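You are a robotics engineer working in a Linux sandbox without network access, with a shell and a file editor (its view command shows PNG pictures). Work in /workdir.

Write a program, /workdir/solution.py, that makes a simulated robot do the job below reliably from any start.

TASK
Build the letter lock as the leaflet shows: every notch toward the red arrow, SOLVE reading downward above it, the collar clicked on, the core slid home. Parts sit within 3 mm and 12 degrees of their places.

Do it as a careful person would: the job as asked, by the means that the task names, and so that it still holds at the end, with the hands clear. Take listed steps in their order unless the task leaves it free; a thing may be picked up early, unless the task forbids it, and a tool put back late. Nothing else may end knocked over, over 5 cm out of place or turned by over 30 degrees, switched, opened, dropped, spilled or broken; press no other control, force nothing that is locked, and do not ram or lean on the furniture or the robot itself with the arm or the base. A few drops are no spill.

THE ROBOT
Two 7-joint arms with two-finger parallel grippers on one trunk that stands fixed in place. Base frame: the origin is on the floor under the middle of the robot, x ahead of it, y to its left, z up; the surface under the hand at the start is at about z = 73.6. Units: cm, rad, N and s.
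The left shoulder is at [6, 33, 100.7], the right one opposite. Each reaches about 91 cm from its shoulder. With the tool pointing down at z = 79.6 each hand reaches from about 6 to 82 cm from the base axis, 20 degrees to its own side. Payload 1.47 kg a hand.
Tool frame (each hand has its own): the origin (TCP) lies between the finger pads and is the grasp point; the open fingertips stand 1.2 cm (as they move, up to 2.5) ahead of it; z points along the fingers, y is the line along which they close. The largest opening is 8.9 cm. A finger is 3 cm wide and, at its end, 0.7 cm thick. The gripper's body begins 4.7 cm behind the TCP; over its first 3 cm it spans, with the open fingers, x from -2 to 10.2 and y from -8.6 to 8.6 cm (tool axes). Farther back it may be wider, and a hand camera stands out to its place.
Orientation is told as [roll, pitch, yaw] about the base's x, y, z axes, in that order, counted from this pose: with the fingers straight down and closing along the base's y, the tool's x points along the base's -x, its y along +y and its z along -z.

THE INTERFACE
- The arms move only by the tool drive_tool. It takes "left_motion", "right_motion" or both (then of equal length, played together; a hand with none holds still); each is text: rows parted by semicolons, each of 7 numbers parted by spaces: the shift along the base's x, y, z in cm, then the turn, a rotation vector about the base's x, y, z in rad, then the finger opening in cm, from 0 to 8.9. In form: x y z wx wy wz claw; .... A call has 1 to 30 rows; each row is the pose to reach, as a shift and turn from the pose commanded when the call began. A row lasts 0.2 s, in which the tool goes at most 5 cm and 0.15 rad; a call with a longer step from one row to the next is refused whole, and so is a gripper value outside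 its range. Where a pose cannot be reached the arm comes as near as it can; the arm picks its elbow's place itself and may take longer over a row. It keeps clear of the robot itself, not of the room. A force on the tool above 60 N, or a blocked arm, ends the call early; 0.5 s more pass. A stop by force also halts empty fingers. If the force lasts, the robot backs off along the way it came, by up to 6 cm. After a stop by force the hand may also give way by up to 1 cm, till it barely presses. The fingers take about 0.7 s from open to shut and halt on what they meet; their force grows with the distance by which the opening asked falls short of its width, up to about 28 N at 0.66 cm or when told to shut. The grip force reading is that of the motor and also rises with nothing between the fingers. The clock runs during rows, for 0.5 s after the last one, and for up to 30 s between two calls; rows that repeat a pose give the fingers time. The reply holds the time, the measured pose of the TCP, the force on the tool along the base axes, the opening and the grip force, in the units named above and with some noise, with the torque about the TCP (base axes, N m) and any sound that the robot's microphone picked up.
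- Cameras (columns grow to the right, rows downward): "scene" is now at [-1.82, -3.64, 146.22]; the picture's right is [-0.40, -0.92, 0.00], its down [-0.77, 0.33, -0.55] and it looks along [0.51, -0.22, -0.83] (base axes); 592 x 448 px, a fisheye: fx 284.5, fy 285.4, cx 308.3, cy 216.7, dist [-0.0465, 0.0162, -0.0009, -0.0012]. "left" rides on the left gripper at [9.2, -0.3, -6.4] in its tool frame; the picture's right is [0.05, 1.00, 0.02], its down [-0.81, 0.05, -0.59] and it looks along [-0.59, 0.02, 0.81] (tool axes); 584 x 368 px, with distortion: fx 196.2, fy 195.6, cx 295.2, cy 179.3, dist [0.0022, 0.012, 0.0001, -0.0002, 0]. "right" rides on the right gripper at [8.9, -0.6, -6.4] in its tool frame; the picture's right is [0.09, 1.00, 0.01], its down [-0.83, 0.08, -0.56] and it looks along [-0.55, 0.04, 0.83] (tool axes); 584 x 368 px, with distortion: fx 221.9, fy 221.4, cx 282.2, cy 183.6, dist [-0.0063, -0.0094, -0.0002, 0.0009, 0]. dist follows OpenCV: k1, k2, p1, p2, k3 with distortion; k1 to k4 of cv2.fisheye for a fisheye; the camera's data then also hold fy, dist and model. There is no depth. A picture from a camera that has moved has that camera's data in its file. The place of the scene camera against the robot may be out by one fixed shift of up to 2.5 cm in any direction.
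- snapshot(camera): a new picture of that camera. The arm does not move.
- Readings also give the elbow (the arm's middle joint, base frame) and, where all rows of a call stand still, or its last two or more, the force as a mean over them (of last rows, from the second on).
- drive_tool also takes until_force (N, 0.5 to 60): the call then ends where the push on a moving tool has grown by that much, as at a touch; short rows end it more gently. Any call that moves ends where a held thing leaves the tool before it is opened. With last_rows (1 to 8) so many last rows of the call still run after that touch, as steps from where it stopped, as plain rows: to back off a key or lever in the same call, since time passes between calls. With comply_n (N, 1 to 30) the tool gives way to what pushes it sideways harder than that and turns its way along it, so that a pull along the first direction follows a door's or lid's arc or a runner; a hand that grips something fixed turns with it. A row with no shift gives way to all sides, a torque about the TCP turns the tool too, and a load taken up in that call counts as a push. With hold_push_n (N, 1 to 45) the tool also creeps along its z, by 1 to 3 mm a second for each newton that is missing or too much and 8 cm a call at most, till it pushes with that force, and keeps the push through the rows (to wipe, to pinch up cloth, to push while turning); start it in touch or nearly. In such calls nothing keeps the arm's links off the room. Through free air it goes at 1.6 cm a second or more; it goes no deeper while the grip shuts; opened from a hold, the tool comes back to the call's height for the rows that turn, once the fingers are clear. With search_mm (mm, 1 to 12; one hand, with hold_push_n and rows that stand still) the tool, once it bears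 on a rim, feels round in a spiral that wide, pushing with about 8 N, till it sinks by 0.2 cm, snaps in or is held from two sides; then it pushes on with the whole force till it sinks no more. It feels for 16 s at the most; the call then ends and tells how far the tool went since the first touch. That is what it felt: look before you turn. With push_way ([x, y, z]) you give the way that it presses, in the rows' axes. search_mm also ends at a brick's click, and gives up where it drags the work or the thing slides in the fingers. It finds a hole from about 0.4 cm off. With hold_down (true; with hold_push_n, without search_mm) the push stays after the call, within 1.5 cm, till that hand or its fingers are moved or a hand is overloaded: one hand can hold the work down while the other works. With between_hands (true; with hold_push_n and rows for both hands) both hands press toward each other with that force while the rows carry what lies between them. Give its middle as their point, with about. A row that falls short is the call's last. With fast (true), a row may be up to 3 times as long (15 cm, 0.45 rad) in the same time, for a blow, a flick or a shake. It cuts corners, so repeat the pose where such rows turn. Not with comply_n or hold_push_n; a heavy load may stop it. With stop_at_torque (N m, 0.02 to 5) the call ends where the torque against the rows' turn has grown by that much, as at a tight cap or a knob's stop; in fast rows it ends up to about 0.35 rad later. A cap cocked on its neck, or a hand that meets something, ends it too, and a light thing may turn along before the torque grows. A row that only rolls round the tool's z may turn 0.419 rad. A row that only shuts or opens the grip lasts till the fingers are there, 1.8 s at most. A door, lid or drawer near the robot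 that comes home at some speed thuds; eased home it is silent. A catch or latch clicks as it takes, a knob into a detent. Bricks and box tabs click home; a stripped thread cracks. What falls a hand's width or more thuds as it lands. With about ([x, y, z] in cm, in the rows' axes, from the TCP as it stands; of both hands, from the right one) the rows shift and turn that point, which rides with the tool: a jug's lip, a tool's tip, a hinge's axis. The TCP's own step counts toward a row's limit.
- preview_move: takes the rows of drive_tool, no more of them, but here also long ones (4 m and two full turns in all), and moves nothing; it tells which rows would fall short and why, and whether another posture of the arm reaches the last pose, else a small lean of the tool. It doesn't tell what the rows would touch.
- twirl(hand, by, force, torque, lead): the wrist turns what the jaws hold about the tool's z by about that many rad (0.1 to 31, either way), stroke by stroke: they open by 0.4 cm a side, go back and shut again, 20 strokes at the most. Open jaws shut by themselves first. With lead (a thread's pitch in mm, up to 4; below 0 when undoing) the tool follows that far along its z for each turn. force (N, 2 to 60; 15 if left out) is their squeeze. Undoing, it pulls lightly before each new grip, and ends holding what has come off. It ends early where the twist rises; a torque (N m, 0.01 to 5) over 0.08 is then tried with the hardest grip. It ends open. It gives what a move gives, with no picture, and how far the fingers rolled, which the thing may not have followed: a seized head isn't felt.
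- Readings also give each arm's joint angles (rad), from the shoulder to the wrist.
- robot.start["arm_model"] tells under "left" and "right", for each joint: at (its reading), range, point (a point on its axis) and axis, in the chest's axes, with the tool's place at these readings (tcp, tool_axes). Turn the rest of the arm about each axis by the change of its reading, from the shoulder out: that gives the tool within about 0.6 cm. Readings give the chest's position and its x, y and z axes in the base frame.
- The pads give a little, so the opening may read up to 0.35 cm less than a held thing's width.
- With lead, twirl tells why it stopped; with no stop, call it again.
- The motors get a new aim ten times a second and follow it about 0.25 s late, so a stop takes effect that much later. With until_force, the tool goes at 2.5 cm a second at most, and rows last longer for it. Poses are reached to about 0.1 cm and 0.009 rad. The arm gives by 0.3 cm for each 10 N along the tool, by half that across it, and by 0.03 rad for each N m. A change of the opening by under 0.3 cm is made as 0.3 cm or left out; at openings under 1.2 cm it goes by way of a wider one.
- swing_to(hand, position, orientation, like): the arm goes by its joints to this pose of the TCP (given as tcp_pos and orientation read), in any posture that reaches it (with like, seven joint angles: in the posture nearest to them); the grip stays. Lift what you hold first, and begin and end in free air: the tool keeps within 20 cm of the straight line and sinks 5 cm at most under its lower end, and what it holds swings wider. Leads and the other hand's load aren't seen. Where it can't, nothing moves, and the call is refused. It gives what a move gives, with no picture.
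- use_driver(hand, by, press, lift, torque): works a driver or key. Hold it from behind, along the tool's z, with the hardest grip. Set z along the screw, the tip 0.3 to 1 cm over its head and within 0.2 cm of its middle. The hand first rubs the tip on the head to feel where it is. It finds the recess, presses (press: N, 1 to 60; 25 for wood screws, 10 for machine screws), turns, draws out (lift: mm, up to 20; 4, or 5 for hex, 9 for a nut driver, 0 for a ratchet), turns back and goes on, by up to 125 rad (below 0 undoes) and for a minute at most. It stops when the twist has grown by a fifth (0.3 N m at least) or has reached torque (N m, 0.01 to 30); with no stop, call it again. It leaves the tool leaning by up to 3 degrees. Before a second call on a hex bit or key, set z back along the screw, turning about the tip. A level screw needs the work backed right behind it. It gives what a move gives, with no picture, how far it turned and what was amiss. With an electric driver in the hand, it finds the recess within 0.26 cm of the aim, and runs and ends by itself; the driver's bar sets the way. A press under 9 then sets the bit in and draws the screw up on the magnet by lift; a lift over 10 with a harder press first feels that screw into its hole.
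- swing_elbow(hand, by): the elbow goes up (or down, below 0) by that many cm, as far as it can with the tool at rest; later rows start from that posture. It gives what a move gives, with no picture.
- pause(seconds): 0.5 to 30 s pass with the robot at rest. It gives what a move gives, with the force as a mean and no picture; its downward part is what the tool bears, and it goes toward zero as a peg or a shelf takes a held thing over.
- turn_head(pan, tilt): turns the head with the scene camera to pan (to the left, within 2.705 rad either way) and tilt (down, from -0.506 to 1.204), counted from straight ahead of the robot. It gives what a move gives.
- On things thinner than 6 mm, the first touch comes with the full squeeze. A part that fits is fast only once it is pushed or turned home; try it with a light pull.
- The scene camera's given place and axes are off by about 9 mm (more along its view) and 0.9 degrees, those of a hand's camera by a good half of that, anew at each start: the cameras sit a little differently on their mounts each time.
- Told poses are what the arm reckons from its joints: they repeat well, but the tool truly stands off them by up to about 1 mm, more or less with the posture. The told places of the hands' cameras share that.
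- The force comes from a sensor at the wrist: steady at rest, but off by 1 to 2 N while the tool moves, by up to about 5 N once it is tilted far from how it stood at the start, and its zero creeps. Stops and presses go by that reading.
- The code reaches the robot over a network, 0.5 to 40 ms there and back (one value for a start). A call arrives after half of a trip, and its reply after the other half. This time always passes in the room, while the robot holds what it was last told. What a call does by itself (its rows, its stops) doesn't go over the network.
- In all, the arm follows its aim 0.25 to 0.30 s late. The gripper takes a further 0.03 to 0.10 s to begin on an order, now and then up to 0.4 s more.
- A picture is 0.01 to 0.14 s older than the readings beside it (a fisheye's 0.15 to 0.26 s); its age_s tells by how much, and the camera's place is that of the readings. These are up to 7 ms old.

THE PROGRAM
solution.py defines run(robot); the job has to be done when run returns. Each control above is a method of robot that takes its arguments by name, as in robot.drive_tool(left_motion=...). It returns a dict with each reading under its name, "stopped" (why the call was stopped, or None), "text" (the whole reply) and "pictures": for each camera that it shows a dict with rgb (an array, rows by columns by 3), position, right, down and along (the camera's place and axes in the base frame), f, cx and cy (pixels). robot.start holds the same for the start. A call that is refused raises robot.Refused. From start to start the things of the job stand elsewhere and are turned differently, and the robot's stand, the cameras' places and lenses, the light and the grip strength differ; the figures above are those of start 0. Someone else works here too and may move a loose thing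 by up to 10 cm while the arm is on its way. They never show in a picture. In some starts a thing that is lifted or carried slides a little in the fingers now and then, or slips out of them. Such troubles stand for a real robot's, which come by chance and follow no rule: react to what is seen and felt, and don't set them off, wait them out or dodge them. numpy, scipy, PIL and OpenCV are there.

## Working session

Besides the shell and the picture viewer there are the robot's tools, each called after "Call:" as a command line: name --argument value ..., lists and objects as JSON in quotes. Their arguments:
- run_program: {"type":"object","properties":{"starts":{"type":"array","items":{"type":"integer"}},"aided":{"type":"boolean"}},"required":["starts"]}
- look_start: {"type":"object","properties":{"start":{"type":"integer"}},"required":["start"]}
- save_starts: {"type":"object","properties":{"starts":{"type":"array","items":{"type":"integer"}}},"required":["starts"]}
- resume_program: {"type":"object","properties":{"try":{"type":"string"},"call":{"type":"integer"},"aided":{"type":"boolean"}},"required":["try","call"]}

Start 0 reads:
time_s: 0.0
left_tcp_pos: [45.83, 6.36, 97.89]
left_orientation: [0.0, 0.0, 0.0]
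left_wrist_force: [0.0, 0.0, 0.0]
left_wrist_torque: [0.0, 0.0, 0.0]
left_finger_gap: 8.88
left_gripper_force: 0.1
left_joint angles: [0.494, 0.024, 0.096, 1.977, -0.002, 1.14, -2.55]
left_elbow: [11.01, 29.7, 129.89]
right_tcp_pos: [34.89, -30.42, 110.38]
right_orientation: [0.0, 0.0, 0.004]
right_wrist_force: [0.0, 0.0, 0.0]
right_wrist_torque: [0.0, 0.0, 0.0]
right_finger_gap: 8.88
right_gripper_force: 0.1
right_joint angles: [1.059, -0.827, -0.572, 2.176, -0.414, 1.695, -2.55]
right_elbow: [-0.6, -50.62, 123.8]
chest position: [-0.01, -0.0, 100.72]
chest axes: [[1.0, 0.0004, 0.0], [-0.0004, 1.0, 0.0], [0.0, 0.0, 1.0]]
head pan, tilt: [-0.41, 0.988]
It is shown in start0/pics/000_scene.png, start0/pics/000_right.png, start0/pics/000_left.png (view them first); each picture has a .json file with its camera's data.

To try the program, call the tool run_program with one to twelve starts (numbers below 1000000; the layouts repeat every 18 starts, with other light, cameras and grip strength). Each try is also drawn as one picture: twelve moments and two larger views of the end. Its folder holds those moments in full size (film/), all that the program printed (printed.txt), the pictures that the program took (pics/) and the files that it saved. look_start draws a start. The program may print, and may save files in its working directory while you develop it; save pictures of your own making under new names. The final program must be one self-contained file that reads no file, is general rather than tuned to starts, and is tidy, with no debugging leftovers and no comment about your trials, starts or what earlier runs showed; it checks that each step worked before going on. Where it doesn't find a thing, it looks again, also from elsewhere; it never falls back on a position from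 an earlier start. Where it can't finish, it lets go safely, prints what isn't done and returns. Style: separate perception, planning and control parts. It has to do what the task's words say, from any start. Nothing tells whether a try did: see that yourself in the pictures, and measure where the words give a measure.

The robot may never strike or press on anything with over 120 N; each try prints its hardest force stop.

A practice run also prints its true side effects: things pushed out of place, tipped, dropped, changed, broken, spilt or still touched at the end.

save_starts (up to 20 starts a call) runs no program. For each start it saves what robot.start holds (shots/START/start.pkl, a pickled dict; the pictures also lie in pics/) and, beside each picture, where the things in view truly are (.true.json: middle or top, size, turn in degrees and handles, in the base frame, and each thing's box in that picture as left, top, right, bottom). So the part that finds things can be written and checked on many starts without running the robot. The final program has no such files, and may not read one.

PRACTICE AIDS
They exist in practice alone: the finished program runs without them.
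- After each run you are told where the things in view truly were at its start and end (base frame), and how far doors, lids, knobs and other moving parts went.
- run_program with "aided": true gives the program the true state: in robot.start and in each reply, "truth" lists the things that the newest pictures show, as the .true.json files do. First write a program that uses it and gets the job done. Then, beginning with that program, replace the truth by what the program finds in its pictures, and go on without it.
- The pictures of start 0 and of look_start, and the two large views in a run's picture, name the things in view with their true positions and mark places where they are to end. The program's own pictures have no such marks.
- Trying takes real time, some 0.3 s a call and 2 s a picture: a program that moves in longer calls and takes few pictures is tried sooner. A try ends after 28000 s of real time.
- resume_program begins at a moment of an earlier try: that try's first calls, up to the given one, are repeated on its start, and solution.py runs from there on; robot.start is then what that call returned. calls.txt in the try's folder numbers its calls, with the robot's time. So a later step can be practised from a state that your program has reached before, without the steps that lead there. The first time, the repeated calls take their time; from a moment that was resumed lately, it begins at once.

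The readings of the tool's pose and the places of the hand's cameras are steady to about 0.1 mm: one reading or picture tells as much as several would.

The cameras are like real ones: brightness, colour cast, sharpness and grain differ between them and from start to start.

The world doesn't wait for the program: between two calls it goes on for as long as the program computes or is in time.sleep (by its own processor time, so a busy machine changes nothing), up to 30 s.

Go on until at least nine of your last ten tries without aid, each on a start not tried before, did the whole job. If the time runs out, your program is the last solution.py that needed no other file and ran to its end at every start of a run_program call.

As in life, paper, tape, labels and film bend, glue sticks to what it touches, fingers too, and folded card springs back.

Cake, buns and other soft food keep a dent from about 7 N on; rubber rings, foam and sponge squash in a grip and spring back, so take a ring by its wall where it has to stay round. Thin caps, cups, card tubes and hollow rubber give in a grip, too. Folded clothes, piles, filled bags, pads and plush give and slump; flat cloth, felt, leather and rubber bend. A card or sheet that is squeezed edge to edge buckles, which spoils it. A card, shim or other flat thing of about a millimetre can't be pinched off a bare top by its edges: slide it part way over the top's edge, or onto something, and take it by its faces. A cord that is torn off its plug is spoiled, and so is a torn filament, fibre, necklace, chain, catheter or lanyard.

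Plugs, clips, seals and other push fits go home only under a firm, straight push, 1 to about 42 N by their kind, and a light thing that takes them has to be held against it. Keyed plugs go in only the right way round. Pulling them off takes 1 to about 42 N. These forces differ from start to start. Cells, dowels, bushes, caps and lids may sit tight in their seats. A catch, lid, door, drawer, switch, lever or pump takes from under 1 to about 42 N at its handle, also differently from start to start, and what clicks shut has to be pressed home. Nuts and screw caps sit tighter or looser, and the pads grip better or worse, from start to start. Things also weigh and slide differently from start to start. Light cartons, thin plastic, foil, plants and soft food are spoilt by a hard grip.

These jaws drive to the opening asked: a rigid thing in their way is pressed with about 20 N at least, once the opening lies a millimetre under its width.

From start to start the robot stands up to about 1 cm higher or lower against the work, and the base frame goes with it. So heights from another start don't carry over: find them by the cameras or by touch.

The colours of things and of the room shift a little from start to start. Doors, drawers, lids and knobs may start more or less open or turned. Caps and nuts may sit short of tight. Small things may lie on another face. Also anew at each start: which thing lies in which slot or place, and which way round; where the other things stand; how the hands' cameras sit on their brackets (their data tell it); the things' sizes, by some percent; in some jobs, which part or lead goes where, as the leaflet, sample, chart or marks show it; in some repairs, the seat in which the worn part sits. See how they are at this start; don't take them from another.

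```bash
cd /workdir && ls -laR . | head -50 && for f in start0/pics/*.json; do echo $f; cat $f; echo; done; nproc; free -g; python3 -c "import cv2, scipy, numpy, sys; print(cv2.__version__, scipy.__version__, numpy.__version__, sys.version)"
```

```text
.:
total 16
drwxr-xr-x  4 agent agent 4096 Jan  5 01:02 .
drwxr-xr-x 22 root  root  4096 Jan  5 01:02 ..
drwxr-xr-x  2 agent agent 4096 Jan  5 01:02 pics
drwxr-xr-x  3 agent agent 4096 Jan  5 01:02 start0

./pics:
total 8
drwxr-xr-x 2 agent agent 4096 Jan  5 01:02 .
drwxr-xr-x 4 agent agent 4096 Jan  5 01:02 ..

./start0:
total 12
drwxr-xr-x 3 agent agent 4096 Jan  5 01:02 .
drwxr-xr-x 4 agent agent 4096 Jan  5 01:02 ..
drwxr-xr-x 2 agent agent 4096 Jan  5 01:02 pics

./start0/pics:
total 1120
drwxr-xr-x 2 agent agent   4096 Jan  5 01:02 .
drwxr-xr-x 3 agent agent   4096 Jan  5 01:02 ..
-rw-r--r-- 1 agent agent    273 Jan  1  1970 000_left.json
-rw-r--r-- 1 agent agent 353057 Jan  1  1970 000_left.png
-rw-r--r-- 1 agent agent    278 Jan  1  1970 000_right.json
-rw-r--r-- 1 agent agent 354134 Jan  1  1970 000_right.png
-rw-r--r-- 1 agent agent    275 Jan  1  1970 000_scene.json
-rw-r--r-- 1 agent agent 412078 Jan  1  1970 000_scene.png
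start0/pics/000_left.json
{"position": [36.69, 6.13, 104.32], "right": [-0.0559, 0.9983, -0.0181], "down": [0.8071, 0.0559, 0.5877], "along": [0.5876, 0.0183, -0.8089], "f": 196.2, "cx": 295.2, "cy": 179.3, "fy": 195.6, "dist": [0.0022, 0.012, 0.0001, -0.0002, 0], "model": "radial", "age_s": 0.049}
start0/pics/000_right.json
{"position": [26.04, -30.97, 116.83], "right": [-0.0984, 0.9951, -0.0116], "down": [0.8267, 0.0882, 0.5556], "along": [0.5538, 0.0451, -0.8314], "f": 221.9, "cx": 282.2, "cy": 183.6, "fy": 221.4, "dist": [-0.0063, -0.0094, -0.0002, 0.0009, 0], "model": "radial", "age_s": 0.038}
start0/pics/000_scene.json
{"position": [-1.82, -3.64, 146.22], "right": [-0.3982, -0.9173, 0.0], "down": [-0.7654, 0.3322, -0.5512], "along": [0.5056, -0.2195, -0.8344], "f": 284.5, "cx": 308.3, "cy": 216.7, "fy": 285.4, "dist": [-0.0465, 0.0162, -0.0009, -0.0012], "model": "fisheye", "age_s": 0.195}
2
               total        used        free      shared  buff/cache   available
Mem:               3           0           3           0           0           3
Swap:              0           0           0
4.12.0 1.16.1 2.3.5 3.13.15 (main, Aug  5 2026, 12:25:43) [GCC 15.3.0]
```

View /workdir/start0/pics/000_scene.png

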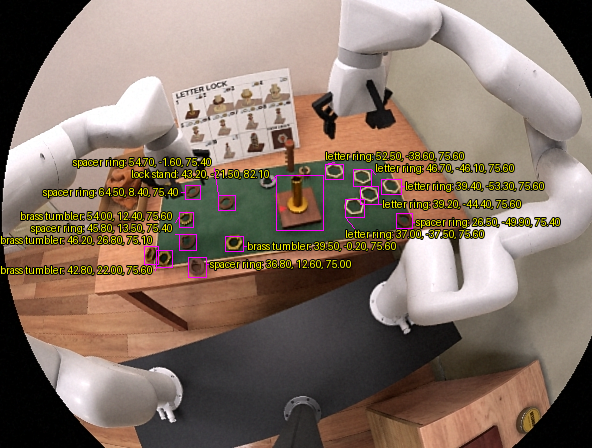

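View /workdir/start0/pics/000_right.png

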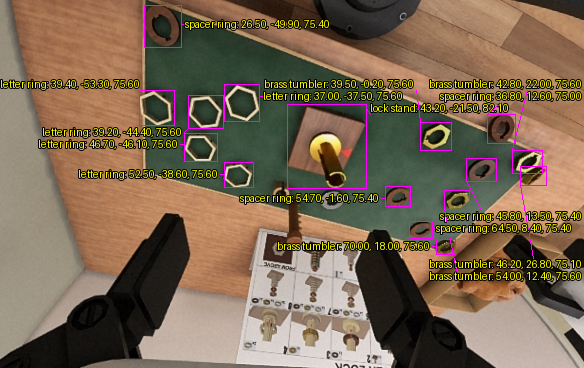

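View /workdir/start0/pics/000_left.png

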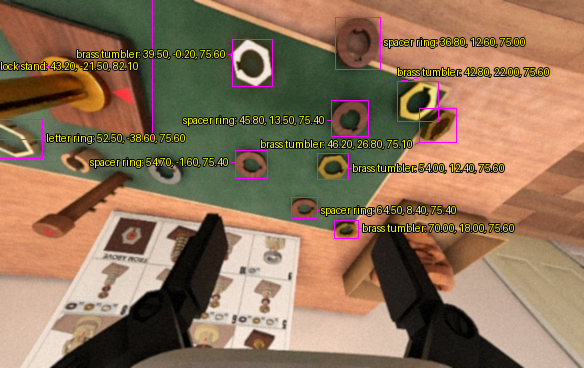

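Call:
save_starts --starts '[0,1,2,3,4,5,6,7,8,9,10,11,12,13,14,15,16,17]'

```text
shots/0: start.pkl, pics/000_scene.true.json, pics/000_right.true.json, pics/000_left.true.json
shots/1: start.pkl, pics/000_scene.true.json, pics/000_right.true.json, pics/000_left.true.json
shots/2: start.pkl, pics/000_scene.true.json, pics/000_right.true.json, pics/000_left.true.json
shots/3: start.pkl, pics/000_scene.true.json, pics/000_right.true.json, pics/000_left.true.json
shots/4: start.pkl, pics/000_scene.true.json, pics/000_right.true.json, pics/000_left.true.json
shots/5: start.pkl, pics/000_scene.true.json, pics/000_right.true.json, pics/000_left.true.json
shots/6: start.pkl, pics/000_scene.true.json, pics/000_right.true.json, pics/000_left.true.json
shots/7: start.pkl, pics/000_scene.true.json, pics/000_right.true.json, pics/000_left.true.json
shots/8: start.pkl, pics/000_scene.true.json, pics/000_right.true.json, pics/000_left.true.json
shots/9: start.pkl, pics/000_scene.true.json, pics/000_right.true.json, pics/000_left.true.json
shots/10: start.pkl, pics/000_scene.true.json, pics/000_right.true.json, pics/000_left.true.json
shots/11: start.pkl, pics/000_scene.true.json, pics/000_right.true.json, pics/000_left.true.json
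shots/12: start.pkl, pics/000_scene.true.json, pics/000_right.true.json, pics/000_left.true.json
shots/13: start.pkl, pics/000_scene.true.json, pics/000_right.true.json, pics/000_left.true.json
shots/14: start.pkl, pics/000_scene.true.json, pics/000_right.true.json, pics/000_left.true.json
shots/15: start.pkl, pics/000_scene.true.json, pics/000_right.true.json, pics/000_left.true.json
shots/16: start.pkl, pics/000_scene.true.json, pics/000_right.true.json, pics/000_left.true.json
shots/17: start.pkl, pics/000_scene.true.json, pics/000_right.true.json, pics/000_left.true.json
```

Call:
look_start --start 1

```text
time_s: 0.0
left_tcp_pos: [42.33, 18.82, 105.95]
left_orientation: [0.005, 0.0, 0.0]
left_wrist_force: [0.0, 0.0, 0.0]
left_wrist_torque: [0.0, 0.0, 0.0]
left_finger_gap: 8.9
left_gripper_force: 0.1
left_joint angles: [1.264, -0.428, -0.724, 2.073, -0.284, 1.407, -2.508]
left_elbow: [6.71, 42.19, 129.01]
right_tcp_pos: [36.42, -14.36, 110.0]
right_orientation: [0.002, 0.0, 0.0]
right_wrist_force: [0.0, 0.0, 0.0]
right_wrist_torque: [0.0, 0.0, 0.0]
right_finger_gap: 8.9
right_gripper_force: 0.1
right_joint angles: [1.052, -0.445, -0.384, 2.053, -0.161, 1.506, -2.428]
right_elbow: [3.6, -41.09, 129.2]
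chest position: [0.01, -0.01, 100.7]
chest axes: [[1.0, -0.0002, 0.0], [0.0002, 1.0, 0.0], [0.0, 0.0, 1.0]]
head pan, tilt: [-0.101, 0.794]
pictures: runs/002_start1/pics/000_scene.png, runs/002_start1/pics/000_right.png, runs/002_start1/pics/000_left.png
```

```bash
cd /workdir && ls -R shots/0 runs; cat shots/0/pics/000_scene.true.json; echo; cat shots/0/pics/000_right.true.json | head -c 1500; python3 -c "
import pickle
d=pickle.load(open('shots/0/start.pkl','rb'))
for k,v in d.items():
    if k=='pictures':
        for c,p in v.items(): print(c,{a:(b if a!='rgb' else (b.shape,b.dtype)) for a,b in p.items()})
    else: print(k,':',repr(v))
"
```

```text
runs:
002_start1

runs/002_start1:
pics

runs/002_start1/pics:
000_left.json
000_left.png
000_right.json
000_right.png
000_scene.json
000_scene.png

shots/0:
pics
start.pkl

shots/0/pics:
000_left.json
000_left.png
000_left.true.json
000_right.json
000_right.png
000_right.true.json
000_scene.json
000_scene.png
000_scene.true.json
{"time_s": 0.0, "things": [{"name": "lock stand", "centre": [43.2, -21.5, 82.1], "size": [12.6, 11.6, 14.3], "yaw": 170.0, "tilt": 0, "foot_top_z": [75.0, 89.3], "box": [276, 175, 323, 230]}, {"name": "spacer ring", "centre": [36.8, 12.6, 75.0], "size": [5.2, 5.2, 0.8], "yaw": 93.0, "tilt": 24, "foot_top_z": [73.3, 76.7], "box": [188, 257, 206, 277]}, {"name": "brass tumbler", "centre": [46.2, 26.8, 75.1], "size": [5.1, 4.5, 1.2], "yaw": 75.0, "tilt": 22, "foot_top_z": [73.6, 76.6], "box": [144, 246, 158, 264]}, {"name": "letter ring", "centre": [37.0, -37.5, 75.6], "size": [6.4, 5.5, 1.1], "yaw": 137.0, "tilt": 0, "foot_top_z": [75.0, 76.1], "box": [345, 199, 364, 217]}, {"name": "spacer ring", "centre": [45.8, 13.5, 75.4], "size": [5.2, 5.2, 0.8], "yaw": 126.0, "tilt": 0, "foot_top_z": [75.0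, 75.8], "box": [179, 234, 196, 250]}, {"name": "brass tumbler", "centre": [42.8, 22.0, 75.6], "size": [5.1, 4.5, 1.2], "yaw": -101.0, "tilt": 0, "foot_top_z": [75.0, 76.2], "box": [156, 250, 172, 267]}, {"name": "letter ring", "centre": [39.4, -53.3, 75.6], "size": [6.4, 5.5, 1.1], "yaw": 53.0, "tilt": 0, "foot_top_z": [75.0, 76.1], "box": [381, 179, 401, 194]}, {"name": "spacer ring", "centre": [26.5, -49.9, 75.4], "size": [5.2, 5.2, 0.8], "yaw": 115.0, "tilt": 0, "foot_top_z": [75.0, 75.8], "box": [396, 213, 412, 228]}, {"name": "brass tumbler", "centre": [54.0, 12.4, 75.6], "size": [5.1, 4.5, 1.2], "yaw": 162.0, "tilt": 0, "foot_top_z": [75.0, 76.2], "box": [179, 212, 193, 227]}, {"name": "letter ring", "centre": [39.2, -44.4, 75.6], "size": [6.4, 5.5, 1.1], "yaw": 162.0, "tilt": 0, "foot_top_z": [75.0, 76.1], "box": [360, 186, 378, 204]}, {"name": "spacer ring", "centre": [54.7, -1.6, 75.4], "size": [5.2, 5.2, 0.8], "yaw": 174.0, "tilt": 0, "foot_top_z": [75.0, 75.8], "box": [218, 195, 235, 210]}, {"name": "brass tumbler", "centre": [39.5, -0.2, 75.6], "size": [5.1, 4.5, 1.2], "yaw": 8.0, "tilt": 0, "foot_top_z": [75.0, 76.2], "box": [225, 236, 243, 251]}, {"name": "letter ring", "centre": [46.7, -46.1, 75.6], "size": [6.4, 5.5, 1.1], "yaw": -84.0, "tilt": 0, "foot_top_z": [75.0, 76.1], "box": [353, 169, 371, 186]}, {"name": "spacer ring", "centre": [64.5, 8.4, 75.4], "size": [5.2, 5.2, 0.8], "yaw": -164.0, "tilt": 0, "foot_top_z": [75.0, 75.8], "box": [185, 185, 200, 199]}, {"name": "brass tumbler", "centre": [70.0, 18.0, 75.6], "size": [5.1, 4.5, 1.2], "yaw": -96.0, "tilt": 0, "foot_top_z": [75.0, 76.2]}, {"name": "letter ring", "centre": [52.5, -38.6, 75.6], "size": [6.4, 5.5, 1.1], "yaw": -73.0, "tilt": 0, "foot_top_z": [75.0, 76.1], "box": [325, 164, 343, 179]}]}
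{"time_s": 0.0, "things": [{"name": "lock stand", "centre": [43.2, -21.5, 82.1], "size": [12.6, 11.6, 14.3], "yaw": 170.0, "tilt": 0, "foot_top_z": [75.0, 89.3], "box": [287, 104, 366, 188]}, {"name": "spacer ring", "centre": [36.8, 12.6, 75.0], "size": [5.2, 5.2, 0.8], "yaw": 93.0, "tilt": 24, "foot_top_z": [73.3, 76.7], "box": [487, 114, 515, 143]}, {"name": "brass tumbler", "centre": [46.2, 26.8, 75.1], "size": [5.1, 4.5, 1.2], "yaw": 75.0, "tilt": 22, "foot_top_z": [73.6, 76.6], "box": [520, 166, 546, 185]}, {"name": "letter ring", "centre": [37.0, -37.5, 75.6], "size": [6.4, 5.5, 1.1], "yaw": 137.0, "tilt": 0, "foot_top_z": [75.0, 76.1], "box": [224, 84, 259, 121]}, {"name": "spacer ring", "centre": [45.8, 13.5, 75.4], "size": [5.2, 5.2, 0.8], "yaw": 126.0, "tilt": 0, "foot_top_z": [75.0, 75.8], "box": [466, 158, 496, 181]}, {"name": "brass tumbler", "centre": [42.8, 22.0, 75.6], "size": [5.1, 4.5, 1.2], "yaw": -101.0, "tilt": 0, "foot_top_z": [75.0, 76.2], "box": [512, 150, 542, 173]}, {"name": "letter ring", "centre": [39.4, -53.3, 75.6], "size": [6.4, 5.5, 1.1], "yaw": 53.0, "tilt": 0, "foot_top_z": [75.0, 76.1], "box": [139, 90, 174, 125]}, {"name": "spacer ring", "centre": [26.5, -49.9, 75.4], "size": [5.2, 5.2, 0.8], "yaw": 115.0, "tilt": 0, "foot_top_z": [75.0, 75.8], "box": [144, 5, 181, 47]}, {"name": "brass tumbler", "centre": [54.0, 12.4, 75.6], "size": [5.1, 4.5, 1.2], "yaw": 162.0, "tilt": 0, "foot_top_z": [75.0, 76.2], "box": [444, 190, 469, 209]}, {"name":stopped : None
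text : 'time_s: 0.0\nleft_tcp_pos: [45.83, 6.36, 97.89]\nleft_orientation: [0.0, 0.0, 0.0]\nleft_wrist_force: [0.0, 0.0, 0.0]\nleft_wrist_torque: [0.0, 0.0, 0.0]\nleft_finger_gap: 8.88\nleft_gripper_force: 0.1\nleft_joint angles: [0.494, 0.024, 0.096, 1.977, -0.002, 1.14, -2.55]\nleft_elbow: [11.01, 29.7, 129.89]\nright_tcp_pos: [34.89, -30.42, 110.38]\nright_orientation: [0.0, 0.0, 0.004]\nright_wrist_force: [0.0, 0.0, 0.0]\nright_wrist_torque: [0.0, 0.0, 0.0]\nright_finger_gap: 8.88\nright_gripper_force: 0.1\nright_joint angles: [1.059, -0.827, -0.572, 2.176, -0.414, 1.695, -2.55]\nright_elbow: [-0.6, -50.62, 123.8]\nchest position: [-0.01, -0.0, 100.72]\nchest axes: [[1.0, 0.0004, 0.0], [-0.0004, 1.0, 0.0], [0.0, 0.0, 1.0]]\nhead pan, tilt: [-0.41, 0.988]'
time_s : 0.0
left_tcp_pos : [45.83, 6.36, 97.89]
left_orientation : [0.0, 0.0, 0.0]
left_wrist_force : [0.0, 0.0, 0.0]
left_wrist_torque : [0.0, 0.0, 0.0]
left_finger_gap : 8.88
left_gripper_force : 0.1
left_joint angles : [0.494, 0.024, 0.096, 1.977, -0.002, 1.14, -2.55]
left_elbow : [11.01, 29.7, 129.89]
right_tcp_pos : [34.89, -30.42, 110.38]
right_orientation : [0.0, 0.0, 0.004]
right_wrist_force : [0.0, 0.0, 0.0]
right_wrist_torque : [0.0, 0.0, 0.0]
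right_finger_gap : 8.88
right_gripper_force : 0.1
right_joint angles : [1.059, -0.827, -0.572, 2.176, -0.414, 1.695, -2.55]
right_elbow : [-0.6, -50.62, 123.8]
chest position : [-0.01, -0.0, 100.72]
chest axes : [[1.0, 0.0004, 0.0], [-0.0004, 1.0, 0.0], [0.0, 0.0, 1.0]]
head pan, tilt : [-0.41, 0.988]
scene {'position': array([ -1.82,  -3.64, 146.22]), 'right': array([-0.3982, -0.9173,  0.    ]), 'down': array([-0.7654,  0.3322, -0.5512]), 'along': array([ 0.5056, -0.2195, -0.8344]), 'f': 284.5, 'cx': 308.3, 'cy': 216.7, 'fy': 285.4, 'dist': array([-0.0465,  0.0162, -0.0009, -0.0012]), 'model': 'fisheye', 'age_s': 0.195, 'rgb': ((448, 592, 3), dtype('uint8'))}
right {'position': array([ 26.04, -30.97, 116.83]), 'right': array([-0.0984,  0.9951, -0.0116]), 'down': array([0.8267, 0.0882, 0.5556]), 'along': array([ 0.5538,  0.0451, -0.8314]), 'f': 221.9, 'cx': 282.2, 'cy': 183.6, 'fy': 221.4, 'dist': array([-0.0063, -0.0094, -0.0002,  0.0009,  0.    ]), 'model': 'radial', 'age_s': 0.038, 'rgb': ((368, 584, 3), dtype('uint8'))}
left {'position': array([ 36.69,   6.13, 104.32]), 'right': array([-0.0559,  0.9983, -0.0181]), 'down': array([0.8071, 0.0559, 0.5877]), 'along': array([ 0.5876,  0.0183, -0.8089]), 'f': 196.2, 'cx': 295.2, 'cy': 179.3, 'fy': 195.6, 'dist': array([ 0.0022,  0.012 ,  0.0001, -0.0002,  0.    ]), 'model': 'radial', 'age_s': 0.049, 'rgb': ((368, 584, 3), dtype('uint8'))}
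arm_model : {'left': {'at': [0.49375, 0.02461, 0.09652, 1.97798, -0.00227, 1.139, -2.55062], 'range': [[-3.05433, 3.05433], [-2.02458, 2.05949], [-3.05433, 3.05433], [-0.05236, 3.15905], [-3.05433, 3.05433], [-1.65806, 3.10669], [-3.05433, 3.05433]], 'point': [[6.0, 33.0, 0.0], [6.0, 33.0, 0.0], [6.63, 32.66, 29.29], [10.99, 29.74, 29.16], [39.52, 10.61, 21.87], [39.52, 10.61, 21.87], [45.83, 6.37, 12.17]], 'axis': [[0.0, 0.0, -1.0], [0.4739, 0.8806, 0.0], [-0.0216, 0.0116, -0.9997], [0.5566, 0.8308, -0.0024], [-0.7541, 0.5063, 0.4184], [0.5573, 0.8303, -0.0003], [0.0, 0.0004, 1.0]], 'slides': [False, False, False, False, False, False, False], 'tcp': [45.83, 6.36, -2.8], 'tool_axes': [[-1.0, 0.0003, 0.0], [0.0003, 1.0, -0.0004], [0.0, -0.0004, -1.0]]}, 'right': {'at': [1.06011, -0.82816, -0.57334, 2.17608, -0.41399, 1.69454, -2.54993], 'range': [[-3.05433, 3.05433], [-2.02458, 2.05949], [-3.05433, 3.05433], [-0.05236, 3.15905], [-3.05433, 3.05433], [-1.65806, 3.10669], [-3.05433, 3.05433]], 'point': [[6.0, -33.0, 0.0], [6.0, -33.0, 0.0], [-4.55, -51.83, 19.81], [-0.61, -50.62, 23.06], [28.57, -34.68, 34.36], [28.57, -34.68, 34.36], [34.88, -30.42, 24.66]], 'axis': [[0.0, 0.0, 1.0], [-0.8724, 0.4888, 0.0], [-0.3601, -0.6426, 0.6763], [-0.5536, 0.7307, 0.3995], [0.8224, 0.5552, 0.1242], [-0.5596, 0.8288, 0.0004], [0.0004, 0.0007, -1.0]], 'slides': [False, False, False, False, False, False, False], 'tcp': [34.88, -30.41, 9.68], 'tool_axes': [[-1.0, -0.0023, -0.0004], [-0.0023, 1.0, 0.0007], [0.0004, 0.0007, -1.0]]}}
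```

View /workdir/runs/002_start1/pics/000_scene.png

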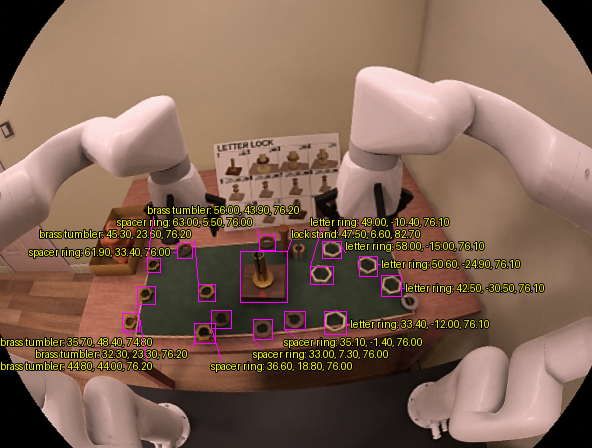

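```bash
cd /workdir && mkdir -p dev && cat > dev/mont.py <<'E'
import sys, cv2, numpy as np
def mont(files, out, cols=3, scale=1.0, crop=None, rot=False):
    ims=[]
    for f in files:
        im=cv2.imread(f) if isinstance(f,str) else f
        if crop: im=im[crop[1]:crop[3],crop[0]:crop[2]]
        if rot: im=im[::-1,::-1]
        ims.append(cv2.resize(im,None,fx=scale,fy=scale,interpolation=cv2.INTER_CUBIC))
    h=max(i.shape[0] for i in ims); w=max(i.shape[1] for i in ims)
    rows=(len(ims)+cols-1)//cols
    M=np.zeros((rows*h,cols*w,3),np.uint8)
    for k,i in enumerate(ims):
        M[(k//cols)*h:(k//cols)*h+i.shape[0],(k%cols)*w:(k%cols)*w+i.shape[1]]=i
    cv2.imwrite(out,M)
if __name__=='__main__':
    mont(sys.argv[4:],sys.argv[1],int(sys.argv[2]),float(sys.argv[3]))
E
python3 dev/mont.py pics/m1.png 3 1 shots/{0,1,2,3,4,5,6,7,8}/pics/000_scene.png
python3 dev/mont.py pics/m2.png 3 1 shots/{9,10,11,12,13,14,15,16,17}/pics/000_scene.png
python3 - <<'E'
import json,pickle
for s in range(18):
    T={}
    for c in ['scene','left','right']:
        for t in json.load(open(f'/workdir/shots/{s}/pics/000_{c}.true.json'))['things']:
            T[(t['name'],tuple(t['centre']))]=t
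    d=pickle.load(open(f'/workdir/shots/{s}/start.pkl','rb'))
    print('START',s,d['left_tcp_pos'],d['right_tcp_pos'],len(T))
    by={}
    for (n,c),t in T.items(): by.setdefault(n,[]).append(t)
    for n,ts in by.items():
        print('  ',n,ts[0]['size'],' '.join(f"({t['centre'][0]:.0f},{t['centre'][1]:.0f},{t['centre'][2]}"+(f" y{t['yaw']}" if n=='lock stand' else '')+(f" T{t['tilt']}" if t['tilt'] else '')+")" for t in ts))
E
```

```text
START 0 [45.83, 6.36, 97.89] [34.89, -30.42, 110.38] 16
   lock stand [12.6, 11.6, 14.3] (43,-22,82.1 y170.0)
   spacer ring [5.2, 5.2, 0.8] (37,13,75.0 T24) (46,14,75.4) (26,-50,75.4) (55,-2,75.4) (64,8,75.4)
   brass tumbler [5.1, 4.5, 1.2] (46,27,75.1 T22) (43,22,75.6) (54,12,75.6) (40,-0,75.6) (70,18,75.6)
   letter ring [6.4, 5.5, 1.1] (37,-38,75.6) (39,-53,75.6) (39,-44,75.6) (47,-46,75.6) (52,-39,75.6)
START 1 [42.33, 18.82, 105.95] [36.42, -14.36, 110.0] 16
   lock stand [12.5, 11.6, 14.2] (48,7,82.7 y-94.0)
   spacer ring [5.2, 5.2, 0.8] (62,33,76.0) (35,-1,76.0) (33,7,76.0) (63,6,76.0) (37,19,76.0)
   brass tumbler [5.1, 4.4, 1.2] (36,48,74.8) (45,24,76.2) (32,23,76.2) (56,44,76.2) (45,44,76.2)
   letter ring [6.3, 5.5, 1.1] (33,-12,76.1) (42,-30,76.1) (49,-10,76.1) (51,-25,76.1) (58,-15,76.1)
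START 2 [42.01, 19.39, 108.28] [37.56, -11.06, 107.27] 16
   lock stand [12.3, 11.4, 14.0] (46,1,83.3 y-5.0)
   spacer ring [5.1, 5.1, 0.8] (46,17,76.7) (66,-0,76.7) (46,-11,76.7) (73,21,76.7) (36,-30,76.7)
   brass tumbler [5.0, 4.4, 1.1] (44,26,76.9) (67,29,76.9) (51,39,76.9) (61,42,75.6) (60,20,76.9)
   letter ring [6.2, 5.4, 1.1] (39,-14,76.9) (47,-37,76.9) (51,-29,76.9) (65,-20,76.9) (65,-29,76.9)
START 3 [41.42, 20.57, 103.07] [37.28, -12.23, 109.06] 16
   lock stand [12.2, 11.2, 13.8] (44,-4,82.6 y-176.0)
   spacer ring [5.1, 5.1, 0.7] (28,9,76.0) (32,22,76.0) (54,18,76.0) (29,1,76.0) (27,-38,76.0)
   brass tumbler [5.0, 4.3, 1.1] (32,34,76.2) (25,18,75.9 T24) (40,18,76.2) (60,25,75.6 T19) (39,35,76.2)
   letter ring [6.2, 5.3, 1.1] (28,-23,76.2) (54,-37,76.2) (40,-20,76.2) (42,-39,76.2) (53,-24,76.2)
START 4 [39.97, 23.29, 107.21] [44.81, -11.56, 105.13] 16
   lock stand [12.4, 11.4, 14.0] (32,-2,82.3 y15.0)
   spacer ring [5.1, 5.1, 0.8] (55,13,75.7) (41,25,75.7) (43,32,75.7) (47,0,75.7) (28,-40,75.7)
   brass tumbler [5.0, 4.4, 1.1] (32,24,75.9) (33,39,75.5 T23) (57,22,75.9) (53,32,75.9) (43,40,74.6)
   letter ring [6.3, 5.4, 1.1] (45,-15,75.9) (31,-28,75.9) (56,-21,75.9) (50,-29,75.9) (42,-40,75.9)
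START 5 [38.77, 5.45, 106.2] [53.89, -32.76, 100.39] 16
   lock stand [12.8, 11.8, 14.5] (53,-18,82.5 y-63.0)
   spacer ring [5.3, 5.3, 0.8] (38,3,75.7) (50,3,75.7) (45,-5,75.7) (60,-0,75.7) (43,23,75.7)
   brass tumbler [5.2, 4.5, 1.2] (34,17,75.9) (45,16,75.9) (66,17,75.9) (59,8,75.9) (54,13,75.9)
   letter ring [6.5, 5.6, 1.2] (50,-37,75.9) (67,-50,75.9) (56,-44,75.9) (70,-39,75.9) (73,-32,75.9)
START 6 [47.99, 38.38, 104.95] [44.98, -10.88, 105.25] 16
   lock stand [12.7, 11.7, 14.4] (40,5,83.5 y72.0)
   spacer ring [5.3, 5.3, 0.8] (28,34,76.7) (52,24,76.7) (56,38,76.7) (30,47,76.7) (57,14,76.7)
   brass tumbler [5.2, 4.5, 1.2] (58,29,76.9) (28,25,76.9) (42,52,76.5 T28) (47,40,76.9) (57,45,76.9)
   letter ring [6.4, 5.6, 1.2] (34,-23,76.9) (50,-18,76.9) (44,-7,76.9) (61,-18,76.9) (61,-5,76.9)
START 7 [38.54, 7.18, 105.38] [39.73, -35.64, 109.18] 16
   lock stand [12.1, 11.2, 13.8] (56,-16,82.8 y-2.0)
   spacer ring [5.0, 5.0, 0.7] (37,-8,76.3) (42,-22,76.3) (62,-51,76.3) (69,-17,76.3) (63,22,75.8 T22)
   brass tumbler [5.0, 4.3, 1.1] (40,8,76.5) (34,1,76.5) (40,20,76.5) (62,4,76.5) (54,12,76.5)
   letter ring [6.2, 5.3, 1.1] (70,-40,76.4) (51,-48,76.4) (56,-32,76.4) (58,-39,76.4) (66,-29,76.4)
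START 8 [43.3, 16.33, 102.25] [39.07, -24.82, 106.75] 16
   lock stand [12.9, 11.9, 14.6] (63,-10,81.9 y56.0)
   spacer ring [5.3, 5.3, 0.8] (53,13,75.0) (47,25,75.0) (64,4,75.0) (57,22,75.0) (52,-20,75.0)
   brass tumbler [5.3, 4.6, 1.2] (72,20,74.9 T28) (40,12,75.2) (73,0,75.2) (55,29,75.2) (41,28,74.7 T20)
   letter ring [6.5, 5.6, 1.2] (80,-34,75.2) (72,-46,75.2) (58,-26,75.2) (68,-36,75.2) (80,-22,75.2)
START 9 [45.13, 10.54, 105.41] [40.7, -22.03, 107.86] 16
   lock stand [12.8, 11.8, 14.5] (39,-1,83.6 y72.0)
   spacer ring [5.3, 5.3, 0.8] (37,10,76.7) (35,-40,76.7) (35,29,76.7) (69,25,76.4 T26) (52,13,76.7)
   brass tumbler [5.2, 4.5, 1.2] (36,20,76.9) (57,28,76.9) (50,38,76.9) (62,16,76.9) (54,22,76.9)
   letter ring [6.5, 5.6, 1.2] (30,-23,76.9) (43,-32,76.9) (43,-25,76.9) (56,-31,76.9) (55,-22,76.9)
START 10 [40.27, 22.8, 107.29] [45.59, -8.23, 102.0] 16
   lock stand [12.0, 11.1, 13.7] (51,1,82.8 y-91.0)
   spacer ring [5.0, 5.0, 0.7] (39,-7,76.3) (39,21,76.3) (48,12,76.3) (64,4,76.3) (58,30,76.3)
   brass tumbler [4.9, 4.3, 1.1] (40,45,75.2) (41,5,76.5) (57,41,76.5) (66,35,76.5) (41,29,76.5)
   letter ring [6.1, 5.3, 1.1] (43,-17,76.5) (67,-22,76.5) (43,-34,76.5) (59,-31,76.5) (55,-16,76.5)
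START 11 [47.78, 30.3, 101.2] [45.63, -7.57, 100.7] 16
   lock stand [12.2, 11.3, 13.8] (44,8,81.5 y-86.0)
   spacer ring [5.1, 5.1, 0.8] (41,31,74.9) (27,30,74.9) (39,24,74.9) (40,40,74.9) (55,-26,74.9)
   brass tumbler [5.0, 4.3, 1.1] (31,49,73.8) (25,41,75.1) (58,19,75.1) (52,31,75.1) (56,45,74.8 T30)
   letter ring [6.2, 5.4, 1.1] (36,-13,75.1) (50,-15,75.1) (44,-31,75.1) (60,-17,75.1) (56,-6,75.1)
START 12 [46.19, 3.12, 97.45] [47.39, -46.2, 100.28] 16
   lock stand [12.8, 11.8, 14.5] (41,-15,81.8 y-14.0)
   spacer ring [5.3, 5.3, 0.8] (30,-52,74.9) (64,-18,74.9) (55,21,74.9) (52,-20,74.9) (71,13,74.9)
   brass tumbler [5.2, 4.5, 1.2] (41,7,75.1) (43,16,75.1) (44,25,74.7 T24) (52,-4,75.1) (66,-2,75.1)
   letter ring [6.5, 5.6, 1.2] (33,-36,75.1) (39,-45,75.1) (43,-36,75.1) (50,-52,75.1) (60,-41,75.1)
START 13 [46.62, 44.62, 108.38] [38.85, -4.78, 105.6] 16
   lock stand [12.9, 11.9, 14.6] (52,12,83.0 y-83.0)
   spacer ring [5.3, 5.3, 0.8] (36,24,76.1) (64,38,76.1) (48,25,76.1) (50,-25,76.1) (64,31,76.1)
   brass tumbler [5.3, 4.6, 1.2] (53,31,76.3) (41,51,76.3) (52,49,76.3) (52,42,76.3) (60,47,76.3)
   letter ring [6.5, 5.6, 1.2] (42,-5,76.3) (47,-15,76.3) (66,-14,76.3) (60,-23,76.3) (63,-6,76.3)
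START 14 [53.14, 8.61, 101.72] [44.23, -36.56, 106.55] 16
   lock stand [12.8, 11.8, 14.5] (43,-3,83.5 y-84.0)
   spacer ring [5.3, 5.3, 0.8] (56,13,76.6) (33,-44,76.6) (44,16,76.6) (67,28,76.6) (76,15,76.4 T27)
   brass tumbler [5.2, 4.5, 1.2] (46,26,76.8) (52,23,76.8) (45,7,76.8) (61,36,76.1 T19) (73,9,76.8)
   letter ring [6.5, 5.6, 1.2] (37,-21,76.8) (37,-30,76.8) (53,-22,76.8) (62,-29,76.8) (51,-44,76.8)
START 15 [37.44, 11.47, 110.65] [35.52, -16.62, 111.58] 16
   lock stand [12.3, 11.4, 13.9] (45,-9,83.0 y-54.0)
   spacer ring [5.1, 5.1, 0.8] (60,-6,76.4) (36,23,76.4) (67,-11,76.4) (64,20,75.1) (49,8,76.4)
   brass tumbler [5.0, 4.4, 1.1] (31,11,76.6) (44,16,76.6) (55,16,76.6) (56,26,76.6) (45,26,76.6)
   letter ring [6.2, 5.4, 1.1] (45,-26,76.6) (50,-38,76.6) (70,-28,76.6) (64,-34,76.6) (62,-25,76.6)
START 16 [43.86, 14.8, 103.41] [41.73, -20.03, 102.69] 16
   lock stand [12.5, 11.5, 14.1] (42,1,83.3 y106.0)
   spacer ring [5.2, 5.2, 0.8] (32,25,76.3 T24) (28,-1,76.3 T25) (29,-25,76.6) (70,27,75.3) (40,29,76.6)
   brass tumbler [5.1, 4.4, 1.2] (35,38,76.8) (40,17,76.8) (52,20,76.8) (54,0,76.8) (48,46,75.5)
   letter ring [6.3, 5.5, 1.1] (52,-32,76.8) (40,-32,76.8) (38,-17,76.8) (32,-34,76.8) (54,-19,76.8)
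START 17 [43.26, 16.37, 100.91] [47.6, -31.21, 102.92] 16
   lock stand [13.0, 12.0, 14.7] (64,-6,83.0 y-83.0)
   spacer ring [5.4, 5.4, 0.8] (36,-9,75.9 T29) (40,0,76.0) (46,8,76.0) (38,19,76.0) (61,12,76.0)
   brass tumbler [5.3, 4.6, 1.2] (39,27,76.2) (48,20,76.2) (58,36,76.2) (39,39,75.9 T27) (67,24,76.2)
   letter ring [6.6, 5.7, 1.2] (55,-22,76.2) (38,-41,76.2) (42,-31,76.2) (49,-40,76.2) (65,-29,76.2)
```

View /workdir/pics/m1.png

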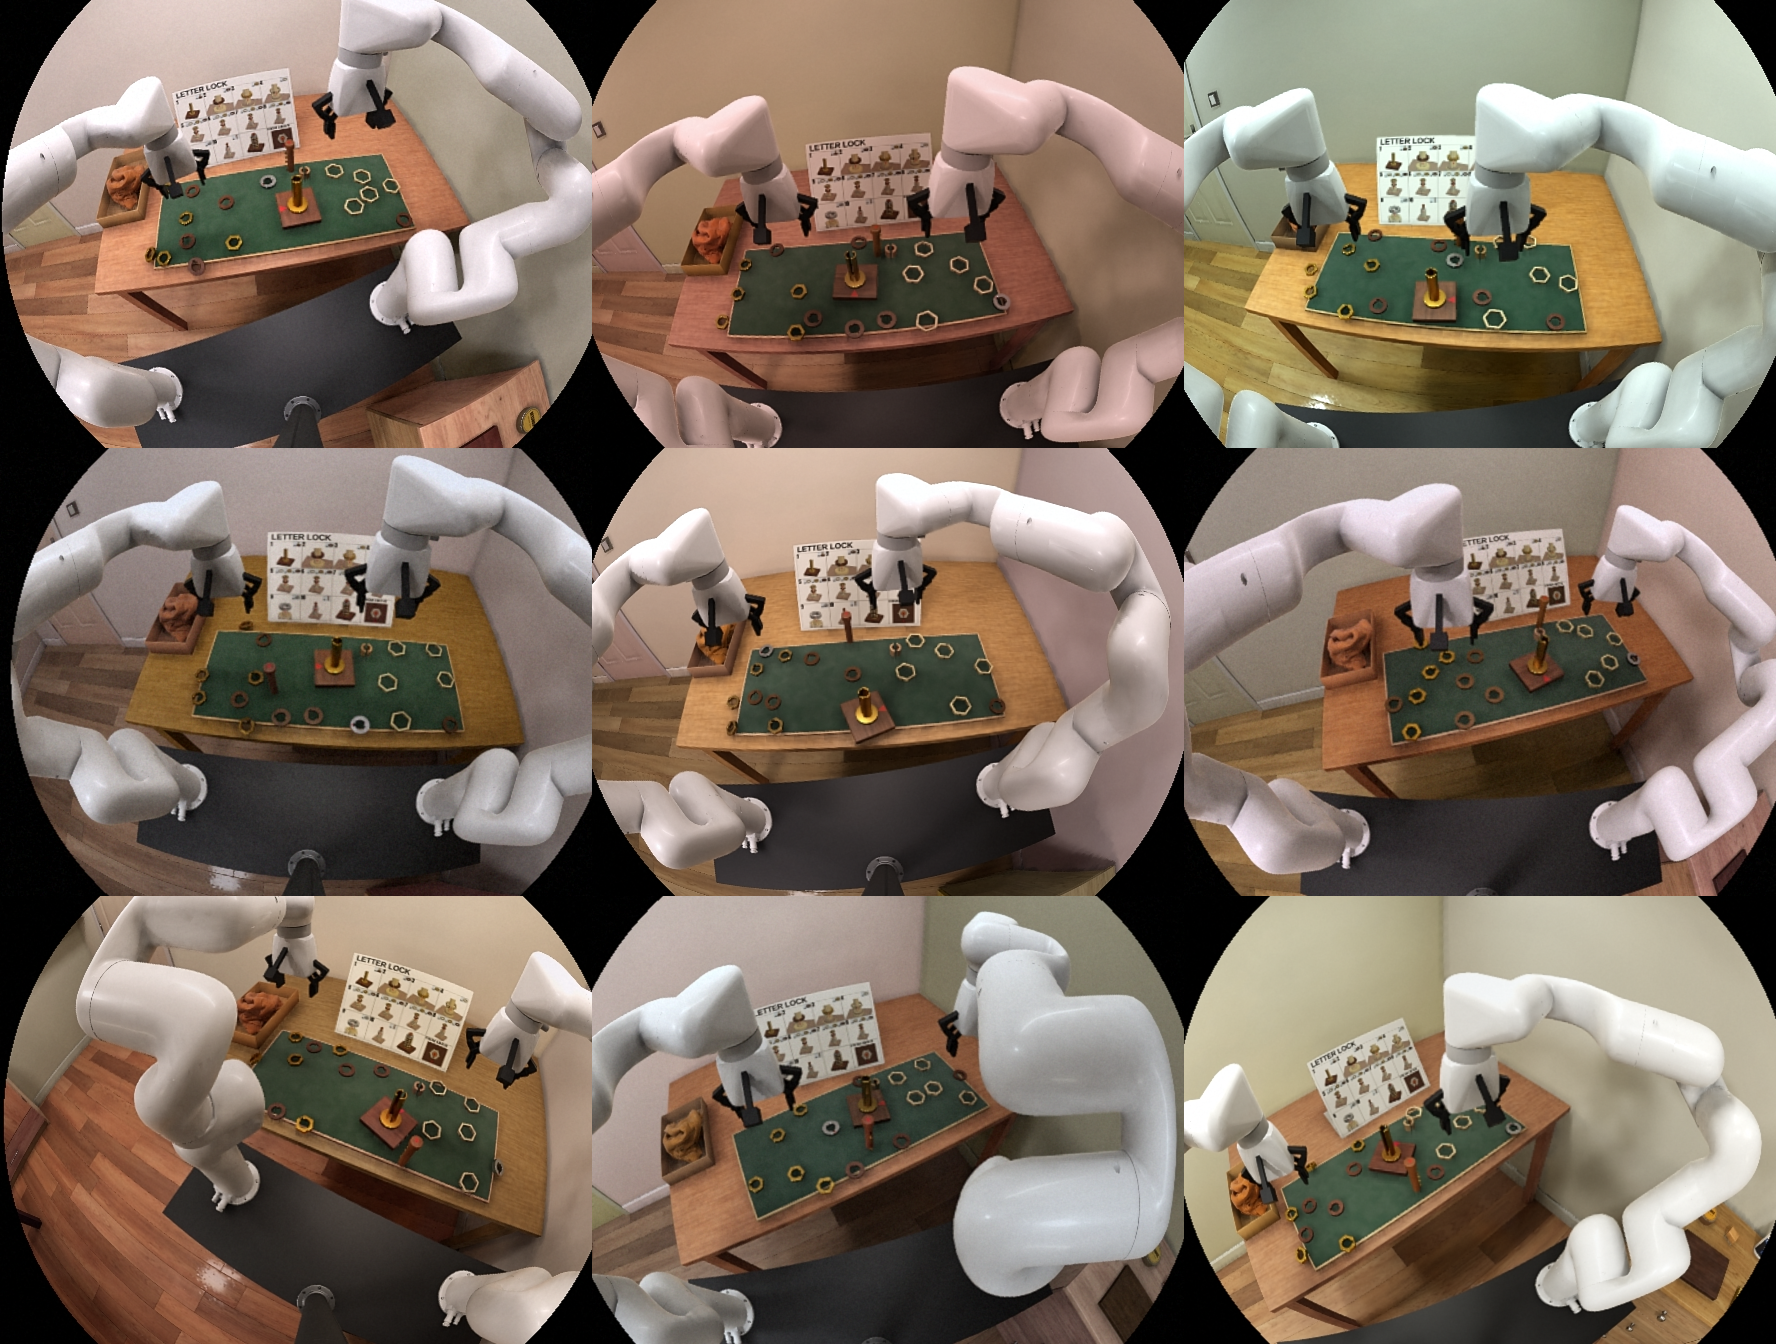

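```bash
cd /workdir && cat > dev/xlib.py <<'E'
import numpy as np, cv2, pickle, time
from scipy.spatial.transform import Rotation as Rot
R0=np.diag([-1.,1,-1])
def rz(a): return Rot.from_rotvec([0,0,a]).as_matrix()
def ry(a): return Rot.from_rotvec([0,a,0]).as_matrix()
def rx(a): return Rot.from_rotvec([a,0,0]).as_matrix()
class X:
    def __init__(s,robot):
        s.r=robot; s.last=robot.start; s.p={}; s.R={}; s.g={}; s.n=0; s.log=[]
        for h in ('left','right'): s.sync(h); s.g[h]=s.last[h+'_finger_gap']
    def sync(s,h):
        s.p[h]=np.array(s.last[h+'_tcp_pos'],float); s.R[h]=Rot.from_euler('xyz',s.last[h+'_orientation']).as_matrix()@R0
    def move(s,h,p=None,R=None,g=None,step=4.5,astep=0.14,hold=0,**kw):
        p=s.p[h] if p is None else np.array(p,float); R=s.R[h] if R is None else R; g=s.g[h] if g is None else g
        while True:
            d=p-s.p[h]; w=Rot.from_matrix(R@s.R[h].T).as_rotvec()
            n=int(max(1,np.ceil(np.linalg.norm(d)/step),np.ceil(np.linalg.norm(w)/astep)))
            m=min(n,30-hold)
            rows=[np.r_[d*k/n,w*k/n,min(g,8.9)] for k in range(1,m+1)]
            rows+=[rows[-1]]*hold
            s.last=s.r.drive_tool(**{h+'_motion':';'.join(' '.join(f'{v:.4f}' for v in r) for r in rows)},**kw)
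            s.g[h]=g
            if s.last['stopped']:
                print('STOP',s.last['stopped']); s.sync(h); return s.last
            s.p[h]=s.p[h]+d*m/n; s.R[h]=Rot.from_rotvec(w*m/n).as_matrix()@s.R[h]
            if m==n: return s.last
    def snap(s,c,name):
        r=s.r.snapshot(camera=c); P=r['pictures'][c]
        d=dict(P); d['reading']={k:v for k,v in r.items() if k!='pictures'}
        pickle.dump(d,open(f'x_{name}.pkl','wb'))
        im=P['rgb'][:,:,::-1]
        cv2.imwrite(f'x_{name}.png',im if c=='scene' else im[::-1,::-1])
        return P
    def look(s,h,target,dist,yaw,pitch=0.,name=None):
        R=rz(yaw)@ry(-pitch)@R0
        al=R@np.array([-0.57,0.03,0.82]); cam=np.array(target)-dist*al
        p=cam-R@np.array([9.,-0.4,-6.4])
        s.move(h,p,R)
        print(name,p.round(1),s.last[h+'_tcp_pos'],s.last[h+'_joint angles'])
        if name: return s.snap(h,name)
E
cat dev/xlib.py > solution.py; cat >> solution.py <<'E'
def run(robot):
    x=X(robot)
    print([a for a in dir(robot) if not a.startswith('_')])
    t=time.time()
    r=x.move('left',[35,35,110])
    print(time.time()-t, r['text'], list(r.keys()), list(r['pictures'].keys()))
    print(r.get('truth'))
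    x.move('right',[30,-45,112])
    x.snap('scene','scene')
    print(robot.preview_move(right_motion='70 0 -30 0 0 0 8'))
    x.look('right',[75,-15,85],35,-0.45,0.5,'leaf0')
E
python3 - <<'E'
import pickle,numpy as np
d=pickle.load(open('/workdir/shots/0/start.pkl','rb'))
def ray(P,u,v):
    r=P['along']+P['right']*(u-P['cx'])/P['f']+P['down']*(v-P['cy'])/P['fy']; return r
for c,pts in (('right',[(260,228),(390,245),(283,190),(333,200)]),('left',[(112,211),(298,237),(75,160),(165,172)])):
    P=d['pictures'][c]
    for u,v in pts:
        r=ray(P,u,v); print(c,u,v,P['position']+r*(74.5-P['position'][2])/r[2])
E
```

```text
right 260 228 [ 68.99505065 -33.13514897  74.5       ]
right 390 245 [71.61218022  3.30442353 74.5       ]
right 283 190 [ 56.01238086 -28.31005516  74.5       ]
right 333 200 [ 57.67192356 -16.05154458  74.5       ]
left 112 211 [ 69.67048568 -32.59383521  74.5       ]
left 298 237 [75.37897873  8.42992839 74.5       ]
left 75 160 [ 56.79253285 -32.8855552   74.5       ]
left 165 172 [ 58.34328657 -17.40584273  74.5       ]
```

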